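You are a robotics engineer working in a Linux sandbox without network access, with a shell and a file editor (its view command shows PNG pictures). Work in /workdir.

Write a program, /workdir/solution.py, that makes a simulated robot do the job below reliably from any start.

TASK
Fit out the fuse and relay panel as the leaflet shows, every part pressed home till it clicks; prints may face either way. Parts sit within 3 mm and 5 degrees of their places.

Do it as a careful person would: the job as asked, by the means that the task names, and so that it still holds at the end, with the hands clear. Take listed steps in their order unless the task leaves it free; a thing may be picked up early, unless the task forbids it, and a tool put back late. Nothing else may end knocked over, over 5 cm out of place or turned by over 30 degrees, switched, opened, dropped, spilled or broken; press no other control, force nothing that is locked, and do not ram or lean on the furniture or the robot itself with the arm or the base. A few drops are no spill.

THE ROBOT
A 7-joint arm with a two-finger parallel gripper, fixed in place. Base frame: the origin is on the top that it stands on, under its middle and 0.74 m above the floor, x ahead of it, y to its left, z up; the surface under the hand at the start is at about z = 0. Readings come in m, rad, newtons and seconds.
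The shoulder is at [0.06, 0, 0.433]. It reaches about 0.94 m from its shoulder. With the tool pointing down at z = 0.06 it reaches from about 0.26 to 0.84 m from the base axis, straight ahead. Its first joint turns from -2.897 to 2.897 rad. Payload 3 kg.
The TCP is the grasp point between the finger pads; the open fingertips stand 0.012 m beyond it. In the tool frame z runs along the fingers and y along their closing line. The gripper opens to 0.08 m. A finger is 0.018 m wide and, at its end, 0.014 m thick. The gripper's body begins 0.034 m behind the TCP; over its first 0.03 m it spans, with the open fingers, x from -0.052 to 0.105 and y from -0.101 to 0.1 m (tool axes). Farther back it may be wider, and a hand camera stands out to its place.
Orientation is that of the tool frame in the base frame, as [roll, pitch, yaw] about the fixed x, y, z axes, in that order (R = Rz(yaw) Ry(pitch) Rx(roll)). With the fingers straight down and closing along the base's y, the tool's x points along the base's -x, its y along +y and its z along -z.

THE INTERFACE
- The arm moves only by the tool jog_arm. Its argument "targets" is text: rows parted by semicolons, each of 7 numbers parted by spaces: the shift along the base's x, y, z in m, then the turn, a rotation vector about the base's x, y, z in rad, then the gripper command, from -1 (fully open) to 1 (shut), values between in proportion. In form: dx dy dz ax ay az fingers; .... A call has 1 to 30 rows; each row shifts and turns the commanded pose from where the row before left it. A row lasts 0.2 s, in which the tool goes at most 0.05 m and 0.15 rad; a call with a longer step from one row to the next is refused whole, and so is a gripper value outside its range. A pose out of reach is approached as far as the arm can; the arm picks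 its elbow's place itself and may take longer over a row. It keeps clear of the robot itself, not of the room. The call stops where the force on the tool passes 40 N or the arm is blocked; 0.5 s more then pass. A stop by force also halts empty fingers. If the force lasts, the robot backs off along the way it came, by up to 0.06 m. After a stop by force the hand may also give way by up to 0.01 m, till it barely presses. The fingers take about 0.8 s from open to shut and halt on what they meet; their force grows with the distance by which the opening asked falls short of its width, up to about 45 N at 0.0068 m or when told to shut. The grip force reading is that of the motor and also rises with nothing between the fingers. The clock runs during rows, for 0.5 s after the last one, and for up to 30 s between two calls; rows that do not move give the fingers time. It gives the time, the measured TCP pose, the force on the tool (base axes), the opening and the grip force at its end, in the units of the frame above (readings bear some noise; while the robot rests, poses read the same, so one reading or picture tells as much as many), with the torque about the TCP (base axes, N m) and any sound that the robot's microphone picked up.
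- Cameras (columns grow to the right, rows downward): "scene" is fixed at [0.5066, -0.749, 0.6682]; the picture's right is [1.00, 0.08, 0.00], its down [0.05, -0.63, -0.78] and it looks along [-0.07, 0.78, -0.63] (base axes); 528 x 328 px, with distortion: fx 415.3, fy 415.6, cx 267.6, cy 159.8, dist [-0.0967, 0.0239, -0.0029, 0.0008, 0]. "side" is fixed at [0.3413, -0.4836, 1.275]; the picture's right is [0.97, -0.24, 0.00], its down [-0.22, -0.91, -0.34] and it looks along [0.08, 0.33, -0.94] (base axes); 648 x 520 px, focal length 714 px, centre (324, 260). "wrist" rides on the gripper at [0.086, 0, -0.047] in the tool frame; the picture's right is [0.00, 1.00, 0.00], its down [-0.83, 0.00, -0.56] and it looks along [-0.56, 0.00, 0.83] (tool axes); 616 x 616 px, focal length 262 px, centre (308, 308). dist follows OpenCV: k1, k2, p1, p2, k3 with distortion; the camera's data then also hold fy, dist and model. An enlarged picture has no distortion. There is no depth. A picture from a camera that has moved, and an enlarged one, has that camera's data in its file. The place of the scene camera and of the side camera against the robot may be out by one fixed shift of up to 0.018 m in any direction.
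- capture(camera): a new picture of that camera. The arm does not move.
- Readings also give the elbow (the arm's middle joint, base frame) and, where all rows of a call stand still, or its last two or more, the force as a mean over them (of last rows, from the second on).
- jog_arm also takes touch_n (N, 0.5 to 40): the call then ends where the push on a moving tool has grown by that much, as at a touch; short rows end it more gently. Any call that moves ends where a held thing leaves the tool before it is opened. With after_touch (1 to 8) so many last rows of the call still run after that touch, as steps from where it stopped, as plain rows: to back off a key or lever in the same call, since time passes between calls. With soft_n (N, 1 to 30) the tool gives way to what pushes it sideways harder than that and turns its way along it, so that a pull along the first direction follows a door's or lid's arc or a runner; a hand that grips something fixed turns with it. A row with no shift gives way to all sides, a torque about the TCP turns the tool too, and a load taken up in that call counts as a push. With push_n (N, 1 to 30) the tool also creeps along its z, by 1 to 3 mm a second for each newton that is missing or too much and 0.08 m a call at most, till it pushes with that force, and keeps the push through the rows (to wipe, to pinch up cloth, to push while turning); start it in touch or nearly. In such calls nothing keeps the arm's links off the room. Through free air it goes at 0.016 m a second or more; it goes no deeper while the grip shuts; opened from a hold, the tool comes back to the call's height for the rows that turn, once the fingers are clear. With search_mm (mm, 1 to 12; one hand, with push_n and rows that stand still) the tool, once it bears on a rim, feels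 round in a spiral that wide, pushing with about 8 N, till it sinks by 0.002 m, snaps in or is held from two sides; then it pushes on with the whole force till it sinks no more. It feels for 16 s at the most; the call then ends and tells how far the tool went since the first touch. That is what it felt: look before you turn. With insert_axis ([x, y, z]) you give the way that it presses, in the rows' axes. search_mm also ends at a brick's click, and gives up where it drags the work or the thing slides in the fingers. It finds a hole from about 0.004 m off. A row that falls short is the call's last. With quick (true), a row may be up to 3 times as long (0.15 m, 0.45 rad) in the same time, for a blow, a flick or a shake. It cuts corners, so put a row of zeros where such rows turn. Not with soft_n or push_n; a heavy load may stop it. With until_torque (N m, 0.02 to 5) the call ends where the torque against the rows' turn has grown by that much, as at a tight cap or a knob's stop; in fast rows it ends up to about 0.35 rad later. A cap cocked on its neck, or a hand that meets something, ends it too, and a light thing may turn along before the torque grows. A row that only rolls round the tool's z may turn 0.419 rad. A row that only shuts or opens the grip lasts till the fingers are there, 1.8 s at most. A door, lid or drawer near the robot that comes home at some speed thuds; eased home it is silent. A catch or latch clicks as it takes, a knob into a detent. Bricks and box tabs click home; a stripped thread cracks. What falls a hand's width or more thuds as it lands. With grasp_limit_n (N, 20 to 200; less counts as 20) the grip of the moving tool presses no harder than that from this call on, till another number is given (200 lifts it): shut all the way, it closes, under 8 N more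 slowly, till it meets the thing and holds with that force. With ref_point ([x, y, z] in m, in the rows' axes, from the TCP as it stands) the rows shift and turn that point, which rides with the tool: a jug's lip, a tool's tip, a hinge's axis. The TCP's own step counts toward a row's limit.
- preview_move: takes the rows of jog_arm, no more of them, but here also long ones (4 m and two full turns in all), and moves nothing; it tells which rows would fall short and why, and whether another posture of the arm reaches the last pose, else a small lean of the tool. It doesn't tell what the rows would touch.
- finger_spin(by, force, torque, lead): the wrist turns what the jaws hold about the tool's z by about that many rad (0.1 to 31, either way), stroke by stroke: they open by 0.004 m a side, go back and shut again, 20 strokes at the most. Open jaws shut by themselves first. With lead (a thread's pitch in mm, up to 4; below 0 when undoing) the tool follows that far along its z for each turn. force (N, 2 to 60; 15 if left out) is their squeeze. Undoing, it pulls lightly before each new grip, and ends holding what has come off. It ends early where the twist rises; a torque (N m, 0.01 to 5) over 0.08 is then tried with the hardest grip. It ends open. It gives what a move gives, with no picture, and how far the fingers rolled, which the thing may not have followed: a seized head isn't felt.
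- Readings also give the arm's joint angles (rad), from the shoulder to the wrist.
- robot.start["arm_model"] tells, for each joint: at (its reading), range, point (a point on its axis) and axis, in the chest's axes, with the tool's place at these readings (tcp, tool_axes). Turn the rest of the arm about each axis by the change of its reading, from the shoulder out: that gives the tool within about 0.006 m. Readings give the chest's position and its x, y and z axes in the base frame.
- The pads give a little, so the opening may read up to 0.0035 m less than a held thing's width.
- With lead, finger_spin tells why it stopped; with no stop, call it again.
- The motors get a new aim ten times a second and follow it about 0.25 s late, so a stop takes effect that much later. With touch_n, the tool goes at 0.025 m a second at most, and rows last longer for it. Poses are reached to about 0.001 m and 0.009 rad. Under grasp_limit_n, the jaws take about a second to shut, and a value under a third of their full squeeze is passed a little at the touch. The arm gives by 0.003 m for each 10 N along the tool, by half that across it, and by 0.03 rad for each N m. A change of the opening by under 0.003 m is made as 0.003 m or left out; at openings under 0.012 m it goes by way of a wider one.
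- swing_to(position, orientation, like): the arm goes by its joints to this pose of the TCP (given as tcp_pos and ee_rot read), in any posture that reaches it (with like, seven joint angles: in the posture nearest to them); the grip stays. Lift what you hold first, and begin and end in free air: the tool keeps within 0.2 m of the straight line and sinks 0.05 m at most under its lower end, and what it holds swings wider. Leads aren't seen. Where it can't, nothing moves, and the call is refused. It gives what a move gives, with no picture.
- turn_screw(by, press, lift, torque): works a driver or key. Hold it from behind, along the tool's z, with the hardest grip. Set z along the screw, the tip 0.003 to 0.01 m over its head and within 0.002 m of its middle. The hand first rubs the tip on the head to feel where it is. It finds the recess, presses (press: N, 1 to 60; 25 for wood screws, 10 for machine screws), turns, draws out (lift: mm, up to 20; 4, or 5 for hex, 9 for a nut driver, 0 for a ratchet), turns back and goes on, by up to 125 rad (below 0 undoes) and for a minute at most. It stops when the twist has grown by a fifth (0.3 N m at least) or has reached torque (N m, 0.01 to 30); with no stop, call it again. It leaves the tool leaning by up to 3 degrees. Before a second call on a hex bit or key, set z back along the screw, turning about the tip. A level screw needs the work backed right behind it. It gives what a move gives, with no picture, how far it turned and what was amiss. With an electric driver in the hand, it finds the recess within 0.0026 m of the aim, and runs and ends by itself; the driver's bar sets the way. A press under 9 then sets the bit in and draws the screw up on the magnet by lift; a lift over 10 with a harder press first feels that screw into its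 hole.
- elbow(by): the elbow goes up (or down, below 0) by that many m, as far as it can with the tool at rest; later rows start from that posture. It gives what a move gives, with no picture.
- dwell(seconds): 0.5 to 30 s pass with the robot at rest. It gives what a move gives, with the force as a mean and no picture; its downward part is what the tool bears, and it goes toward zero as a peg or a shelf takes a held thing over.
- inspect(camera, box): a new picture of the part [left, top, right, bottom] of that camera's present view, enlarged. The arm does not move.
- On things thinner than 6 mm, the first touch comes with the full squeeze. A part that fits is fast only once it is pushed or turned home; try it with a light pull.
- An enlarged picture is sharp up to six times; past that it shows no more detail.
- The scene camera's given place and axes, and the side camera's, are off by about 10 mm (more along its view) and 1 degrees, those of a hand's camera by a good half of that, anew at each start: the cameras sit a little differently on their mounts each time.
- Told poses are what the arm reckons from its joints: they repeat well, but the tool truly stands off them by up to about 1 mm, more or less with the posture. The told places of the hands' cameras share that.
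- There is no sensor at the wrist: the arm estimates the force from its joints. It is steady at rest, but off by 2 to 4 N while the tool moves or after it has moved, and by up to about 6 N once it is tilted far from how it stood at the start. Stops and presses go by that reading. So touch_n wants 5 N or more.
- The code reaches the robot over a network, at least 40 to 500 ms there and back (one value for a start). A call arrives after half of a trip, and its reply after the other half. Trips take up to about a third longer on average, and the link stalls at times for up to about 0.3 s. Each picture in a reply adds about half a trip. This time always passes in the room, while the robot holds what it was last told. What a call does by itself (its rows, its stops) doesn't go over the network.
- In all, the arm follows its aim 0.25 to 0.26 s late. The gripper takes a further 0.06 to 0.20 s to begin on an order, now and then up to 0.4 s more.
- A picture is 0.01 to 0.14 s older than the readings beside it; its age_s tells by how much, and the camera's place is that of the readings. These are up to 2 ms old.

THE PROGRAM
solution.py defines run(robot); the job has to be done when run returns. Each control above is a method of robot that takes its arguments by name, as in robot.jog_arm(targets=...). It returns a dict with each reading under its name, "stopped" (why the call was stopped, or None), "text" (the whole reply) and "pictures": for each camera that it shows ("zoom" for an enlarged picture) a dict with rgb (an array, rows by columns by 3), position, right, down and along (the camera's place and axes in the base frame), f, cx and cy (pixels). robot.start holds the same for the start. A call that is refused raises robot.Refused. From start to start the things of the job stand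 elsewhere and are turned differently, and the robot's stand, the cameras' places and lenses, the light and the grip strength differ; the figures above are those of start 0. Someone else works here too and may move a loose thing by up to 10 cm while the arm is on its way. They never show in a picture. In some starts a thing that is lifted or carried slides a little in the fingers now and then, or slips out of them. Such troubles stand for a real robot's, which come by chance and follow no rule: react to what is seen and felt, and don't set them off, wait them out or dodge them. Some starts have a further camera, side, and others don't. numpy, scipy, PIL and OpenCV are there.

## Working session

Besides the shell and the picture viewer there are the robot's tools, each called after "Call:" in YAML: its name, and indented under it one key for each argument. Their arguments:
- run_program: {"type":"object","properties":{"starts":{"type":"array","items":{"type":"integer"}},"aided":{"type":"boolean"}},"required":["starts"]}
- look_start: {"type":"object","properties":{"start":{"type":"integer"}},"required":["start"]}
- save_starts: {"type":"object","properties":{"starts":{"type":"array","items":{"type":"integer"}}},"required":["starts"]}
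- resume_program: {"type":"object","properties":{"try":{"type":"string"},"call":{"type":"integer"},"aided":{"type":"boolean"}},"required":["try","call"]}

Start 0 reads:
t: 0.0
tcp_pos: [0.5098, 0.1393, 0.2627]
ee_rot: [3.141, 0.0, -3.142]
ft_force: [0.0, 0.0, 0.0]
ft_torque: [0.0, 0.0, 0.0]
grip_width: 0.08
finger_force: 0.1
joint angles: [0.291, 0.059, 0.007, 2.494, 0.0, 0.586, 0.3]
elbow: [0.157, 0.03, 0.744]
chest position: [-0.0, -0.0, 0.4333]
chest axes: [[1.0, 0.0, 0.0], [0.0, 1.0, 0.0], [0.0, 0.0, 1.0]]
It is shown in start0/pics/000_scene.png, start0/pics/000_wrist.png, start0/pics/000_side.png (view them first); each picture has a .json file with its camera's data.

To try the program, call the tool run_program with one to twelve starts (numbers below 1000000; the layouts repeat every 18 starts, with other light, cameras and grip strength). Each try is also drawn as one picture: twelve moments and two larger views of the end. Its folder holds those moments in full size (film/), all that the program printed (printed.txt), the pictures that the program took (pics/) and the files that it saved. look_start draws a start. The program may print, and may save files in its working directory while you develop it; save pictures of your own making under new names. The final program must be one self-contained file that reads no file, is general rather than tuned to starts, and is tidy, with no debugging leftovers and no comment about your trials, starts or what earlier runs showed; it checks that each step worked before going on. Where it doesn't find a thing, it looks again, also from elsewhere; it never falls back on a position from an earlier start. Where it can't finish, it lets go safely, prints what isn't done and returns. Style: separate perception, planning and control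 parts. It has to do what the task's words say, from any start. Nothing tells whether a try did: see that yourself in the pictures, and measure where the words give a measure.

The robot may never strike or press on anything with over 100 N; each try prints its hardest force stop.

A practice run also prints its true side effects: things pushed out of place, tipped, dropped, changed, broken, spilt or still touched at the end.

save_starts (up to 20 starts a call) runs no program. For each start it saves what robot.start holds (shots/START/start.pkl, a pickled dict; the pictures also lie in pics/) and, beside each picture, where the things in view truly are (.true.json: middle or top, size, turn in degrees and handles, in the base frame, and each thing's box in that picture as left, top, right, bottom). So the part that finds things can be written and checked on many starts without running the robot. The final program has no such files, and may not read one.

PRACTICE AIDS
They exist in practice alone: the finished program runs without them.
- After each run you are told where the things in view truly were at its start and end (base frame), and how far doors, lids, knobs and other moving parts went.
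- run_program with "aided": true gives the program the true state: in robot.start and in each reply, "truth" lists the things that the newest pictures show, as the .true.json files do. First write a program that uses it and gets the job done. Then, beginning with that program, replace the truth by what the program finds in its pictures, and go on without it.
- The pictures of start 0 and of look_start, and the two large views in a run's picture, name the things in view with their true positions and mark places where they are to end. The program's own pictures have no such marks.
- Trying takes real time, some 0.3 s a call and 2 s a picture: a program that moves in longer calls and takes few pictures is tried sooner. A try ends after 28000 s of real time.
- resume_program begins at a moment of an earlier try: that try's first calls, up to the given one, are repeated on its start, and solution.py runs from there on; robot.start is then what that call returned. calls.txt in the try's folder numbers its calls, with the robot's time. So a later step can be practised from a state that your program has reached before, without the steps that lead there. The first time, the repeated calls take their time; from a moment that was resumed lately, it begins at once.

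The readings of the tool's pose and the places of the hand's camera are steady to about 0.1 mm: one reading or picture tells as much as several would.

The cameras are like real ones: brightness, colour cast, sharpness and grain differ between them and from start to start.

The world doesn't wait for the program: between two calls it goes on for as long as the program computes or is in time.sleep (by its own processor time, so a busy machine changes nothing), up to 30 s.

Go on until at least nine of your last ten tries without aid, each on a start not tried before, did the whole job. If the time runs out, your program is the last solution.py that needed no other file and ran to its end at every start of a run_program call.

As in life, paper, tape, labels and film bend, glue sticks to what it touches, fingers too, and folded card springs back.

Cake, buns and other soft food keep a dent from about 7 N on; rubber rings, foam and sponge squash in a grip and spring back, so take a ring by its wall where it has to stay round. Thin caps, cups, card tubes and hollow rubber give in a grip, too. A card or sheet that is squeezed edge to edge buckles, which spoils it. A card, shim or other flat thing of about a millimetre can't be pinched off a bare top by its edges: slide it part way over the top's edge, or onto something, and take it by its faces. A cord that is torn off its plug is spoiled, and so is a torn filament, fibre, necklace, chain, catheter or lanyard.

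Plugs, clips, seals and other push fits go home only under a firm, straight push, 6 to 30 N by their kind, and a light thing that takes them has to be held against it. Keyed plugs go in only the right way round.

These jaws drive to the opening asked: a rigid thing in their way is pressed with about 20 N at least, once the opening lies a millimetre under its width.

```bash
cd /workdir; ls -laR . | head -50; for f in start0/pics/*.json; do echo $f; cat $f; echo; done; nproc; python3 -c "import cv2,scipy,numpy;print(cv2.__version__,scipy.__version__,numpy.__version__)"
```

```text
.:
total 16
drwxr-xr-x  4 agent agent 4096 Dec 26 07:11 .
drwxr-xr-x 22 root  root  4096 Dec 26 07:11 ..
drwxr-xr-x  2 agent agent 4096 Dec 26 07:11 pics
drwxr-xr-x  3 agent agent 4096 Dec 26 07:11 start0

./pics:
total 8
drwxr-xr-x 2 agent agent 4096 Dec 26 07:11 .
drwxr-xr-x 4 agent agent 4096 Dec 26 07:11 ..

./start0:
total 12
drwxr-xr-x 3 agent agent 4096 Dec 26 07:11 .
drwxr-xr-x 4 agent agent 4096 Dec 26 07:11 ..
drwxr-xr-x 2 agent agent 4096 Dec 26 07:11 pics

./start0/pics:
total 1408
drwxr-xr-x 2 agent agent   4096 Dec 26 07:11 .
drwxr-xr-x 3 agent agent   4096 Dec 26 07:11 ..
-rw-r--r-- 1 agent agent    276 Jan  1  1970 000_scene.json
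-rw-r--r-- 1 agent agent 285586 Jan  1  1970 000_scene.png
-rw-r--r-- 1 agent agent    197 Jan  1  1970 000_side.json
-rw-r--r-- 1 agent agent 512038 Jan  1  1970 000_side.png
-rw-r--r-- 1 agent agent    195 Jan  1  1970 000_wrist.json
-rw-r--r-- 1 agent agent 617384 Jan  1  1970 000_wrist.png
start0/pics/000_scene.json
{"position": [0.5066, -0.749, 0.6682], "right": [0.9965, 0.0839, 0.0], "down": [0.0527, -0.6262, -0.7779], "along": [-0.0653, 0.7752, -0.6284], "f": 415.3, "cx": 267.6, "cy": 159.8, "fy": 415.6, "dist": [-0.0967, 0.0239, -0.0029, 0.0008, 0], "model": "radial", "age_s": 0.138}
start0/pics/000_side.json
{"position": [0.3413, -0.4836, 1.275], "right": [0.9711, -0.2386, 0.0], "down": [-0.2245, -0.9139, -0.3383], "along": [0.0807, 0.3285, -0.941], "f": 714.3, "cx": 324.0, "cy": 260.0, "age_s": 0.112}
start0/pics/000_wrist.json
{"position": [0.4236, 0.1396, 0.3096], "right": [0.0003, 1.0, 0.0004], "down": [0.8267, -0.0004, 0.5627], "along": [0.5627, 0.0001, -0.8267], "f": 262.0, "cx": 308.0, "cy": 308.0, "age_s": 0.119}
2
4.12.0 1.16.1 2.3.5
```

View /workdir/start0/pics/000_scene.png

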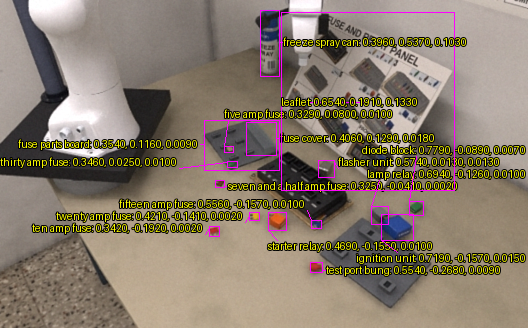

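View /workdir/start0/pics/000_wrist.png

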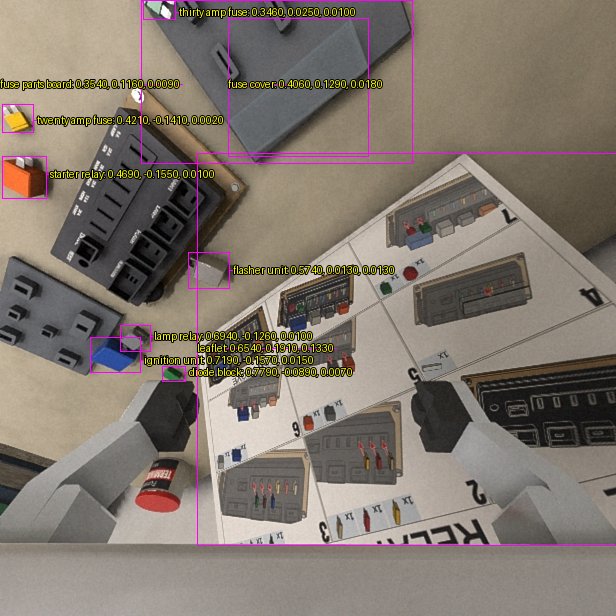

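View /workdir/start0/pics/000_side.png

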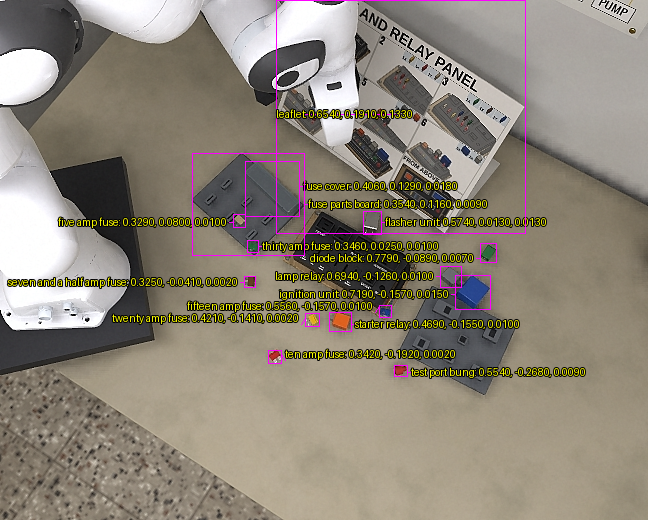

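Call:
save_starts:
  starts: [0,1,2,3,4,5,6,7,8,9,10,11,12,13,14,15,16,17]

```text
shots/0: start.pkl, pics/000_scene.true.json, pics/000_wrist.true.json, pics/000_side.true.json
shots/1: start.pkl, pics/000_scene.true.json, pics/000_wrist.true.json, pics/000_side.true.json
shots/2: start.pkl, pics/000_scene.true.json, pics/000_wrist.true.json, pics/000_side.true.json
shots/3: start.pkl, pics/000_scene.true.json, pics/000_wrist.true.json, pics/000_side.true.json
shots/4: start.pkl, pics/000_scene.true.json, pics/000_wrist.true.json, pics/000_side.true.json
shots/5: start.pkl, pics/000_scene.true.json, pics/000_wrist.true.json, pics/000_side.true.json
shots/6: start.pkl, pics/000_scene.true.json, pics/000_wrist.true.json, pics/000_side.true.json
shots/7: start.pkl, pics/000_scene.true.json, pics/000_wrist.true.json, pics/000_side.true.json
shots/8: start.pkl, pics/000_scene.true.json, pics/000_wrist.true.json, pics/000_side.true.json
shots/9: start.pkl, pics/000_scene.true.json, pics/000_wrist.true.json, pics/000_side.true.json
shots/10: start.pkl, pics/000_scene.true.json, pics/000_wrist.true.json, pics/000_side.true.json
shots/11: start.pkl, pics/000_scene.true.json, pics/000_wrist.true.json, pics/000_side.true.json
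shots/12: start.pkl, pics/000_scene.true.json, pics/000_wrist.true.json, pics/000_side.true.json
shots/13: start.pkl, pics/000_scene.true.json, pics/000_wrist.true.json, pics/000_side.true.json
shots/14: start.pkl, pics/000_scene.true.json, pics/000_wrist.true.json, pics/000_side.true.json
shots/15: start.pkl, pics/000_scene.true.json, pics/000_wrist.true.json, pics/000_side.true.json
shots/16: start.pkl, pics/000_scene.true.json, pics/000_wrist.true.json, pics/000_side.true.json
shots/17: start.pkl, pics/000_scene.true.json, pics/000_wrist.true.json, pics/000_side.true.json
```

```bash
cd /workdir; ls -R shots/0; cat shots/0/pics/000_side.true.json; echo; python3 -c "
import pickle
d=pickle.load(open('shots/0/start.pkl','rb'))
for k,v in d.items():
    if k=='pictures':
        for c,p in v.items(): print(c,{a:(b if a!='rgb' else b.shape) for a,b in p.items()})
    else: print(k,v)
"
```

```text
shots/0:
pics
start.pkl

shots/0/pics:
000_scene.json
000_scene.png
000_scene.true.json
000_side.json
000_side.png
000_side.true.json
000_wrist.json
000_wrist.png
000_wrist.true.json
{"time_s": 0.0, "things": [{"name": "five amp fuse", "centre": [0.329, 0.08, 0.01], "size": [0.005, 0.019, 0.019], "yaw": -148.0, "tilt": 87, "foot_top_z": [0.007, 0.014], "box": [233, 214, 245, 227]}, {"name": "ten amp fuse", "centre": [0.342, -0.192, 0.002], "size": [0.005, 0.019, 0.019], "yaw": -68.0, "tilt": 87, "foot_top_z": [-0.001, 0.006], "box": [268, 350, 281, 363]}, {"name": "twenty amp fuse", "centre": [0.421, -0.141, 0.002], "size": [0.005, 0.019, 0.019], "yaw": -166.0, "tilt": 87, "foot_top_z": [-0.001, 0.006], "box": [305, 313, 319, 326]}, {"name": "fifteen amp fuse", "centre": [0.556, -0.157, 0.01], "size": [0.005, 0.019, 0.019], "yaw": 66.0, "tilt": 87, "foot_top_z": [0.007, 0.014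], "box": [379, 305, 391, 317]}, {"name": "seven and a half amp fuse", "centre": [0.325, -0.041, 0.002], "size": [0.005, 0.019, 0.019], "yaw": 162.0, "tilt": 87, "foot_top_z": [-0.001, 0.006], "box": [244, 276, 255, 287]}, {"name": "thirty amp fuse", "centre": [0.346, 0.025, 0.01], "size": [0.005, 0.019, 0.019], "yaw": 56.0, "tilt": 87, "foot_top_z": [0.007, 0.014], "box": [247, 240, 258, 252]}, {"name": "starter relay", "centre": [0.469, -0.155, 0.01], "size": [0.024, 0.02, 0.037], "yaw": 57.0, "tilt": 90, "foot_top_z": [0.0, 0.02], "box": [329, 312, 351, 331]}, {"name": "lamp relay", "centre": [0.694, -0.126, 0.01], "size": [0.024, 0.02, 0.037], "yaw": -146.0, "tilt": 91, "foot_top_z": [0.0, 0.021], "box": [440, 266, 461, 287]}, {"name": "flasher unit", "centre": [0.574, 0.013, 0.013], "size": [0.026, 0.026, 0.043], "yaw": 63.0, "tilt": 90, "foot_top_z": [0.0, 0.026], "box": [363, 211, 381, 234]}, {"name": "ignition unit", "centre": [0.719, -0.157, 0.015], "size": [0.046, 0.022, 0.051], "yaw": 36.0, "tilt": 88, "foot_top_z": [0.0, 0.031], "box": [455, 275, 490, 309]}, {"name": "diode block", "centre": [0.779, -0.089, 0.007], "size": [0.018, 0.013, 0.035], "yaw": -49.0, "tilt": 90, "foot_top_z": [0.0, 0.013], "box": [480, 243, 496, 262]}, {"name": "test port bung", "centre": [0.554, -0.268, 0.009], "size": [0.017, 0.017, 0.021], "yaw": 1.0, "tilt": 90, "foot_top_z": [0.0, 0.017], "box": [394, 365, 407, 376]}, {"name": "fuse cover", "centre": [0.406, 0.129, 0.018], "size": [0.121, 0.033, 0.02], "yaw": 121.0, "tilt": 0, "foot_top_z": [0.008, 0.029], "box": [245, 161, 299, 216]}, {"name": "leaflet", "centre": [0.654, 0.191, 0.133], "size": [0.42, 0.193, 0.265], "yaw": -52.0, "tilt": 0, "foot_top_z": [0.0, 0.265], "box": [276, 0, 525, 233]}, {"name": "fuse parts board", "centre":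 [0.354, 0.116, 0.009], "size": [0.17, 0.14, 0.017], "yaw": -56.0, "tilt": 0, "foot_top_z": [0.0, 0.017], "box": [192, 153, 304, 255]}, {"name": "freeze spray can", "centre": [0.396, 0.537, 0.103], "size": [0.062, 0.062, 0.205], "yaw": -37.0, "tilt": 0, "foot_top_z": [0.0, 0.205]}]}
stopped None
text t: 0.0
tcp_pos: [0.5098, 0.1393, 0.2627]
ee_rot: [3.141, 0.0, -3.142]
ft_force: [0.0, 0.0, 0.0]
ft_torque: [0.0, 0.0, 0.0]
grip_width: 0.08
finger_force: 0.1
joint angles: [0.291, 0.059, 0.007, 2.494, 0.0, 0.586, 0.3]
elbow: [0.157, 0.03, 0.744]
chest position: [-0.0, -0.0, 0.4333]
chest axes: [[1.0, 0.0, 0.0], [0.0, 1.0, 0.0], [0.0, 0.0, 1.0]]
t 0.0
tcp_pos [0.5098, 0.1393, 0.2627]
ee_rot [3.141, 0.0, -3.142]
ft_force [0.0, 0.0, 0.0]
ft_torque [0.0, 0.0, 0.0]
grip_width 0.08
finger_force 0.1
joint angles [0.291, 0.059, 0.007, 2.494, 0.0, 0.586, 0.3]
elbow [0.157, 0.03, 0.744]
chest position [-0.0, -0.0, 0.4333]
chest axes [[1.0, 0.0, 0.0], [0.0, 1.0, 0.0], [0.0, 0.0, 1.0]]
scene {'position': array([ 0.5066, -0.749 ,  0.6682]), 'right': array([0.9965, 0.0839, 0.    ]), 'down': array([ 0.0527, -0.6262, -0.7779]), 'along': array([-0.0653,  0.7752, -0.6284]), 'f': 415.3, 'cx': 267.6, 'cy': 159.8, 'fy': 415.6, 'dist': array([-0.0967,  0.0239, -0.0029,  0.0008,  0.    ]), 'model': 'radial', 'age_s': 0.138, 'rgb': (328, 528, 3)}
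wrist {'position': array([0.4236, 0.1396, 0.3096]), 'right': array([3.e-04, 1.e+00, 4.e-04]), 'down': array([ 8.267e-01, -4.000e-04,  5.627e-01]), 'along': array([ 5.627e-01,  1.000e-04, -8.267e-01]), 'f': 262.0, 'cx': 308.0, 'cy': 308.0, 'age_s': 0.119, 'rgb': (616, 616, 3)}
side {'position': array([ 0.3413, -0.4836,  1.275 ]), 'right': array([ 0.9711, -0.2386,  0.    ]), 'down': array([-0.2245, -0.9139, -0.3383]), 'along': array([ 0.0807,  0.3285, -0.941 ]), 'f': 714.3, 'cx': 324.0, 'cy': 260.0, 'age_s': 0.112, 'rgb': (520, 648, 3)}
arm_model {'at': [0.29217, 0.05986, 0.00768, 2.49477, -0.00087, 0.58661, 0.30055], 'range': [[-2.86234, 2.86234], [-1.72788, 1.72788], [-2.86234, 2.86234], [0.10472, 3.03687], [-2.86234, 2.86234], [-0.57596, 3.12414], [-3.64774, 2.07694]], 'point': [[0.06, 0.0, 0.0], [0.06, 0.0, 0.0], [0.0781, 0.0055, 0.3155], [0.1568, 0.0298, 0.3105], [0.4256, 0.113, 0.0365], [0.4256, 0.113, 0.0365], [0.5096, 0.1391, -0.0705]], 'axis': [[0.0, 0.0, 1.0], [-0.288, 0.9576, 0.0], [0.0574, 0.0173, 0.9982], [-0.2954, 0.9554, 0.0005], [0.529, 0.1639, -0.8327], [-0.2961, 0.9552, 0.0], [0.0003, 0.0001, -1.0]], 'slides': [False, False, False, False, False, False, False], 'tcp': [0.5097, 0.1391, -0.1705], 'tool_axes': [[-1.0, 0.0001, -0.0003], [0.0001, 1.0, 0.0001], [0.0003, 0.0001, -1.0]]}
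```

Call:
look_start:
  start: 1

```text
t: 0.0
tcp_pos: [0.1429, 0.508, 0.254]
ee_rot: [3.141, 0.0, -3.142]
ft_force: [0.0, 0.0, 0.0]
ft_torque: [0.0, 0.0, 0.0]
grip_width: 0.0801
finger_force: 0.0
joint angles: [1.426, 0.185, -0.017, 2.346, 0.005, 0.611, 1.405]
elbow: [0.0809, 0.1381, 0.7281]
chest position: [-0.0, 0.0001, 0.4331]
chest axes: [[1.0, 0.0, 0.0], [0.0, 1.0, 0.0], [0.0, 0.0, 1.0]]
pictures: runs/002_start1/pics/000_scene.png, runs/002_start1/pics/000_wrist.png, runs/002_start1/pics/000_side.png
```

```bash
cd /workdir; cat > /tmp/m.py <<'E'
import cv2,numpy as np,os
for cam,name in (('side','m_side'),('scene','m_scene'),('wrist','m_wrist')):
  for part in range(3):
    ims=[]
    for s in range(part*6,part*6+6):
        im=cv2.imread(f'shots/{s}/pics/000_{cam}.png')
        cv2.putText(im,str(s),(5,25),0,0.9,(0,0,255),2)
        ims.append(im)
    cv2.imwrite(f'pics/{name}{part}.png',np.vstack([np.hstack(ims[:3]),np.hstack(ims[3:])]))
E
python3 /tmp/m.py; for s in 0 1 2 3 4 5; do python3 - <<E
import json,glob
T={}
for f in glob.glob('shots/$s/pics/*.true.json'):
    for t in json.load(open(f))['things']: T[t['name']]=t
print('--',$s)
for n,t in sorted(T.items()): print(n,{k:v for k,v in t.items() if k not in('name','box')})
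E
done
```

```text
-- 0
diode block {'centre': [0.779, -0.089, 0.007], 'size': [0.018, 0.013, 0.035], 'yaw': -49.0, 'tilt': 90, 'foot_top_z': [0.0, 0.013]}
fifteen amp fuse {'centre': [0.556, -0.157, 0.01], 'size': [0.005, 0.019, 0.019], 'yaw': 66.0, 'tilt': 87, 'foot_top_z': [0.007, 0.014]}
five amp fuse {'centre': [0.329, 0.08, 0.01], 'size': [0.005, 0.019, 0.019], 'yaw': -148.0, 'tilt': 87, 'foot_top_z': [0.007, 0.014]}
flasher unit {'centre': [0.574, 0.013, 0.013], 'size': [0.026, 0.026, 0.043], 'yaw': 63.0, 'tilt': 90, 'foot_top_z': [0.0, 0.026]}
freeze spray can {'centre': [0.396, 0.537, 0.103], 'size': [0.062, 0.062, 0.205], 'yaw': -37.0, 'tilt': 0, 'foot_top_z': [0.0, 0.205]}
fuse cover {'centre': [0.406, 0.129, 0.018], 'size': [0.121, 0.033, 0.02], 'yaw': 121.0, 'tilt': 0, 'foot_top_z': [0.008, 0.029]}
fuse parts board {'centre': [0.354, 0.116, 0.009], 'size': [0.17, 0.14, 0.017], 'yaw': -56.0, 'tilt': 0, 'foot_top_z': [0.0, 0.017]}
ignition unit {'centre': [0.719, -0.157, 0.015], 'size': [0.046, 0.022, 0.051], 'yaw': 36.0, 'tilt': 88, 'foot_top_z': [0.0, 0.031]}
lamp relay {'centre': [0.694, -0.126, 0.01], 'size': [0.024, 0.02, 0.037], 'yaw': -146.0, 'tilt': 91, 'foot_top_z': [0.0, 0.021]}
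leaflet {'centre': [0.654, 0.191, 0.133], 'size': [0.42, 0.193, 0.265], 'yaw': -52.0, 'tilt': 0, 'foot_top_z': [0.0, 0.265]}
seven and a half amp fuse {'centre': [0.325, -0.041, 0.002], 'size': [0.005, 0.019, 0.019], 'yaw': 162.0, 'tilt': 87, 'foot_top_z': [-0.001, 0.006]}
starter relay {'centre': [0.469, -0.155, 0.01], 'size': [0.024, 0.02, 0.037], 'yaw': 57.0, 'tilt': 90, 'foot_top_z': [0.0, 0.02]}
ten amp fuse {'centre': [0.342, -0.192, 0.002], 'size': [0.005, 0.019, 0.019], 'yaw': -68.0, 'tilt': 87, 'foot_top_z': [-0.001, 0.006]}
test port bung {'centre': [0.554, -0.268, 0.009], 'size': [0.017, 0.017, 0.021], 'yaw': 1.0, 'tilt': 90, 'foot_top_z': [0.0, 0.017]}
thirty amp fuse {'centre': [0.346, 0.025, 0.01], 'size': [0.005, 0.019, 0.019], 'yaw': 56.0, 'tilt': 87, 'foot_top_z': [0.007, 0.014]}
twenty amp fuse {'centre': [0.421, -0.141, 0.002], 'size': [0.005, 0.019, 0.019], 'yaw': -166.0, 'tilt': 87, 'foot_top_z': [-0.001, 0.006]}
-- 1
diode block {'centre': [0.53, 0.344, 0.007], 'size': [0.018, 0.013, 0.035], 'yaw': -17.0, 'tilt': 90, 'foot_top_z': [0.0, 0.013]}
fifteen amp fuse {'centre': [0.091, 0.453, 0.002], 'size': [0.005, 0.019, 0.019], 'yaw': 32.0, 'tilt': 87, 'foot_top_z': [-0.001, 0.006]}
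five amp fuse {'centre': [0.084, 0.334, 0.01], 'size': [0.005, 0.019, 0.019], 'yaw': 122.0, 'tilt': 87, 'foot_top_z': [0.007, 0.014]}
flasher unit {'centre': [0.606, 0.405, 0.013], 'size': [0.026, 0.026, 0.043], 'yaw': 173.0, 'tilt': 90, 'foot_top_z': [0.0, 0.026]}
freeze spray can {'centre': [-0.1, 0.66, 0.103], 'size': [0.062, 0.062, 0.205], 'yaw': 8.0, 'tilt': 0, 'foot_top_z': [0.0, 0.205]}
fuse cover {'centre': [0.391, 0.448, 0.01], 'size': [0.121, 0.033, 0.02], 'yaw': -133.0, 'tilt': 0, 'foot_top_z': [0.0, 0.021]}
fuse parts board {'centre': [0.16, 0.3, 0.009], 'size': [0.17, 0.14, 0.017], 'yaw': 0.0, 'tilt': 0, 'foot_top_z': [0.0, 0.017]}
ignition unit {'centre': [0.525, 0.416, 0.011], 'size': [0.046, 0.022, 0.051], 'yaw': 162.0, 'tilt': 90, 'foot_top_z': [0.0, 0.022]}
lamp relay {'centre': [0.278, 0.399, 0.01], 'size': [0.024, 0.02, 0.037], 'yaw': 128.0, 'tilt': 90, 'foot_top_z': [0.0, 0.02]}
leaflet {'centre': [0.403, 0.617, 0.133], 'size': [0.42, 0.193, 0.265], 'yaw': 0.0, 'tilt': 0, 'foot_top_z': [0.0, 0.265]}
seven and a half amp fuse {'centre': [0.242, 0.116, 0.002], 'size': [0.005, 0.019, 0.019], 'yaw': -99.0, 'tilt': 87, 'foot_top_z': [-0.001, 0.006]}
starter relay {'centre': [0.59, 0.304, 0.012], 'size': [0.024, 0.02, 0.037], 'yaw': 34.0, 'tilt': 72, 'foot_top_z': [-0.003, 0.027]}
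ten amp fuse {'centre': [0.174, 0.435, 0.002], 'size': [0.005, 0.019, 0.019], 'yaw': 30.0, 'tilt': 87, 'foot_top_z': [-0.001, 0.006]}
test port bung {'centre': [0.657, 0.328, 0.009], 'size': [0.017, 0.017, 0.021], 'yaw': 48.0, 'tilt': 90, 'foot_top_z': [-0.003, 0.021]}
thirty amp fuse {'centre': [0.406, 0.179, 0.002], 'size': [0.005, 0.019, 0.019], 'yaw': 153.0, 'tilt': 87, 'foot_top_z': [-0.001, 0.006]}
twenty amp fuse {'centre': [0.128, 0.295, 0.01], 'size': [0.005, 0.019, 0.019], 'yaw': -25.0, 'tilt': 87, 'foot_top_z': [0.007, 0.014]}
-- 2
diode block {'centre': [0.633, 0.023, 0.007], 'size': [0.018, 0.013, 0.035], 'yaw': 175.0, 'tilt': 90, 'foot_top_z': [0.0, 0.013]}
fifteen amp fuse {'centre': [0.756, 0.279, 0.01], 'size': [0.005, 0.019, 0.019], 'yaw': 37.0, 'tilt': 87, 'foot_top_z': [0.007, 0.014]}
five amp fuse {'centre': [0.499, 0.366, 0.002], 'size': [0.005, 0.019, 0.019], 'yaw': 66.0, 'tilt': 87, 'foot_top_z': [-0.001, 0.006]}
flasher unit {'centre': [0.36, 0.048, 0.021], 'size': [0.026, 0.026, 0.043], 'yaw': -36.0, 'tilt': 90, 'foot_top_z': [0.008, 0.034]}
fuse cover {'centre': [0.463, 0.185, 0.015], 'size': [0.121, 0.033, 0.02], 'yaw': 35.0, 'tilt': 10, 'foot_top_z': [0.0, 0.03]}
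ignition unit {'centre': [0.55, 0.273, 0.016], 'size': [0.046, 0.022, 0.051], 'yaw': 172.0, 'tilt': 95, 'foot_top_z': [0.0, 0.032]}
lamp relay {'centre': [0.342, 0.146, 0.01], 'size': [0.024, 0.02, 0.037], 'yaw': 58.0, 'tilt': 90, 'foot_top_z': [0.0, 0.02]}
seven and a half amp fuse {'centre': [0.525, 0.333, 0.002], 'size': [0.005, 0.019, 0.019], 'yaw': -152.0, 'tilt': 87, 'foot_top_z': [-0.001, 0.006]}
starter relay {'centre': [0.405, -0.11, 0.01], 'size': [0.024, 0.02, 0.037], 'yaw': -146.0, 'tilt': 90, 'foot_top_z': [0.0, 0.02]}
ten amp fuse {'centre': [0.67, 0.092, 0.002], 'size': [0.005, 0.019, 0.019], 'yaw': 100.0, 'tilt': 87, 'foot_top_z': [-0.001, 0.006]}
test port bung {'centre': [0.277, -0.091, 0.009], 'size': [0.017, 0.017, 0.021], 'yaw': 41.0, 'tilt': 90, 'foot_top_z': [0.0, 0.017]}
thirty amp fuse {'centre': [0.388, 0.184, 0.002], 'size': [0.005, 0.019, 0.019], 'yaw': -8.0, 'tilt': 87, 'foot_top_z': [-0.001, 0.006]}
twenty amp fuse {'centre': [0.532, 0.237, 0.002], 'size': [0.005, 0.019, 0.019], 'yaw': -135.0, 'tilt': 87, 'foot_top_z': [-0.001, 0.006]}
-- 3
diode block {'centre': [0.443, 0.08, 0.007], 'size': [0.018, 0.013, 0.035], 'yaw': 164.0, 'tilt': 90, 'foot_top_z': [0.0, 0.013]}
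fifteen amp fuse {'centre': [0.32, 0.391, 0.002], 'size': [0.005, 0.019, 0.019], 'yaw': -138.0, 'tilt': 87, 'foot_top_z': [-0.001, 0.006]}
five amp fuse {'centre': [0.253, 0.255, 0.01], 'size': [0.005, 0.019, 0.019], 'yaw': 36.0, 'tilt': 87, 'foot_top_z': [0.007, 0.014]}
flasher unit {'centre': [0.825, 0.224, 0.013], 'size': [0.026, 0.026, 0.043], 'yaw': -121.0, 'tilt': 90, 'foot_top_z': [0.0, 0.026]}
fuse cover {'centre': [0.143, 0.453, 0.01], 'size': [0.121, 0.033, 0.02], 'yaw': -13.0, 'tilt': 0, 'foot_top_z': [0.0, 0.021]}
fuse parts board {'centre': [0.196, 0.209, 0.009], 'size': [0.17, 0.14, 0.017], 'yaw': -4.0, 'tilt': 0, 'foot_top_z': [0.0, 0.017]}
ignition unit {'centre': [0.837, 0.167, 0.011], 'size': [0.046, 0.022, 0.051], 'yaw': -48.0, 'tilt': 90, 'foot_top_z': [0.0, 0.022]}
lamp relay {'centre': [0.323, 0.192, 0.01], 'size': [0.024, 0.02, 0.037], 'yaw': -76.0, 'tilt': 90, 'foot_top_z': [0.0, 0.02]}
leaflet {'centre': [0.451, 0.555, 0.133], 'size': [0.42, 0.193, 0.265], 'yaw': -3.0, 'tilt': 0, 'foot_top_z': [0.0, 0.265]}
seven and a half amp fuse {'centre': [0.435, 0.41, 0.002], 'size': [0.005, 0.019, 0.019], 'yaw': -129.0, 'tilt': 87, 'foot_top_z': [-0.001, 0.006]}
starter relay {'centre': [0.653, 0.35, 0.01], 'size': [0.024, 0.02, 0.037], 'yaw': -48.0, 'tilt': 90, 'foot_top_z': [0.0, 0.02]}
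ten amp fuse {'centre': [0.341, 0.238, 0.01], 'size': [0.005, 0.019, 0.019], 'yaw': 48.0, 'tilt': 87, 'foot_top_z': [0.007, 0.014]}
test port bung {'centre': [0.463, 0.372, 0.009], 'size': [0.017, 0.017, 0.021], 'yaw': -85.0, 'tilt': 90, 'foot_top_z': [-0.001, 0.019]}
thirty amp fuse {'centre': [0.413, 0.13, 0.002], 'size': [0.005, 0.019, 0.019], 'yaw': -28.0, 'tilt': 87, 'foot_top_z': [-0.001, 0.006]}
twenty amp fuse {'centre': [0.563, 0.155, 0.002], 'size': [0.005, 0.019, 0.019], 'yaw': -30.0, 'tilt': 87, 'foot_top_z': [-0.001, 0.006]}
-- 4
diode block {'centre': [0.555, 0.112, 0.007], 'size': [0.018, 0.013, 0.035], 'yaw': -14.0, 'tilt': 90, 'foot_top_z': [0.0, 0.013]}
fifteen amp fuse {'centre': [0.883, 0.108, 0.002], 'size': [0.005, 0.019, 0.019], 'yaw': 67.0, 'tilt': 87, 'foot_top_z': [-0.001, 0.006]}
five amp fuse {'centre': [0.6, 0.18, 0.002], 'size': [0.005, 0.019, 0.019], 'yaw': -161.0, 'tilt': 87, 'foot_top_z': [-0.001, 0.006]}
flasher unit {'centre': [0.193, 0.007, 0.013], 'size': [0.026, 0.026, 0.043], 'yaw': -77.0, 'tilt': 90, 'foot_top_z': [0.0, 0.026]}
fuse cover {'centre': [0.87, -0.088, 0.016], 'size': [0.121, 0.033, 0.02], 'yaw': -80.0, 'tilt': 6, 'foot_top_z': [0.0, 0.032]}
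ignition unit {'centre': [0.655, -0.109, 0.016], 'size': [0.046, 0.022, 0.051], 'yaw': 8.0, 'tilt': 102, 'foot_top_z': [0.0, 0.032]}
lamp relay {'centre': [0.542, 0.079, 0.01], 'size': [0.024, 0.02, 0.037], 'yaw': -72.0, 'tilt': 90, 'foot_top_z': [0.0, 0.02]}
relay parts board {'centre': [0.31, 0.0, 0.01], 'size': [0.17, 0.14, 0.019], 'yaw': -180.0, 'tilt': 0, 'foot_top_z': [0.0, 0.019]}
seven and a half amp fuse {'centre': [0.725, -0.104, 0.002], 'size': [0.005, 0.019, 0.019], 'yaw': 52.0, 'tilt': 87, 'foot_top_z': [-0.001, 0.006]}
starter relay {'centre': [0.278, 0.137, 0.01], 'size': [0.024, 0.02, 0.037], 'yaw': -67.0, 'tilt': 90, 'foot_top_z': [0.0, 0.02]}
ten amp fuse {'centre': [0.797, -0.11, 0.002], 'size': [0.005, 0.019, 0.019], 'yaw': 39.0, 'tilt': 87, 'foot_top_z': [-0.001, 0.006]}
test port bung {'centre': [0.231, 0.119, 0.009], 'size': [0.017, 0.017, 0.021], 'yaw': 50.0, 'tilt': 90, 'foot_top_z': [0.0, 0.017]}
thirty amp fuse {'centre': [0.726, 0.121, 0.002], 'size': [0.005, 0.019, 0.019], 'yaw': -127.0, 'tilt': 87, 'foot_top_z': [-0.001, 0.006]}
twenty amp fuse {'centre': [0.653, 0.088, 0.002], 'size': [0.005, 0.019, 0.019], 'yaw': 167.0, 'tilt': 87, 'foot_top_z': [-0.001, 0.006]}
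-- 5
diode block {'centre': [0.776, 0.423, 0.007], 'size': [0.018, 0.013, 0.035], 'yaw': 153.0, 'tilt': 90, 'foot_top_z': [0.0, 0.013]}
fifteen amp fuse {'centre': [0.211, 0.356, 0.002], 'size': [0.005, 0.019, 0.019], 'yaw': -163.0, 'tilt': 87, 'foot_top_z': [-0.001, 0.006]}
five amp fuse {'centre': [0.417, 0.107, 0.002], 'size': [0.005, 0.019, 0.019], 'yaw': -93.0, 'tilt': 87, 'foot_top_z': [-0.001, 0.006]}
flasher unit {'centre': [0.604, 0.133, 0.013], 'size': [0.026, 0.026, 0.043], 'yaw': 2.0, 'tilt': 90, 'foot_top_z': [0.0, 0.026]}
fuse cover {'centre': [0.351, 0.022, 0.01], 'size': [0.121, 0.033, 0.02], 'yaw': 23.0, 'tilt': 0, 'foot_top_z': [0.0, 0.021]}
ignition unit {'centre': [0.439, 0.149, 0.011], 'size': [0.046, 0.022, 0.051], 'yaw': -172.0, 'tilt': 90, 'foot_top_z': [0.0, 0.022]}
lamp relay {'centre': [0.552, 0.365, 0.01], 'size': [0.024, 0.02, 0.037], 'yaw': -145.0, 'tilt': 90, 'foot_top_z': [0.0, 0.02]}
seven and a half amp fuse {'centre': [0.341, 0.207, 0.01], 'size': [0.005, 0.019, 0.019], 'yaw': -125.0, 'tilt': 180, 'foot_top_z': [0.0, 0.019]}
starter relay {'centre': [0.586, 0.24, 0.012], 'size': [0.024, 0.02, 0.037], 'yaw': 63.0, 'tilt': 90, 'foot_top_z': [0.0, 0.024]}
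ten amp fuse {'centre': [0.353, 0.153, 0.002], 'size': [0.005, 0.019, 0.019], 'yaw': 63.0, 'tilt': 87, 'foot_top_z': [-0.001, 0.006]}
test port bung {'centre': [0.672, 0.356, 0.009], 'size': [0.017, 0.017, 0.021], 'yaw': -112.0, 'tilt': 90, 'foot_top_z': [0.0, 0.017]}
thirty amp fuse {'centre': [0.152, 0.121, 0.002], 'size': [0.005, 0.019, 0.019], 'yaw': 180.0, 'tilt': 87, 'foot_top_z': [-0.001, 0.006]}
twenty amp fuse {'centre': [0.286, 0.344, 0.002], 'size': [0.005, 0.019, 0.019], 'yaw': -125.0, 'tilt': 87, 'foot_top_z': [-0.001, 0.006]}
```

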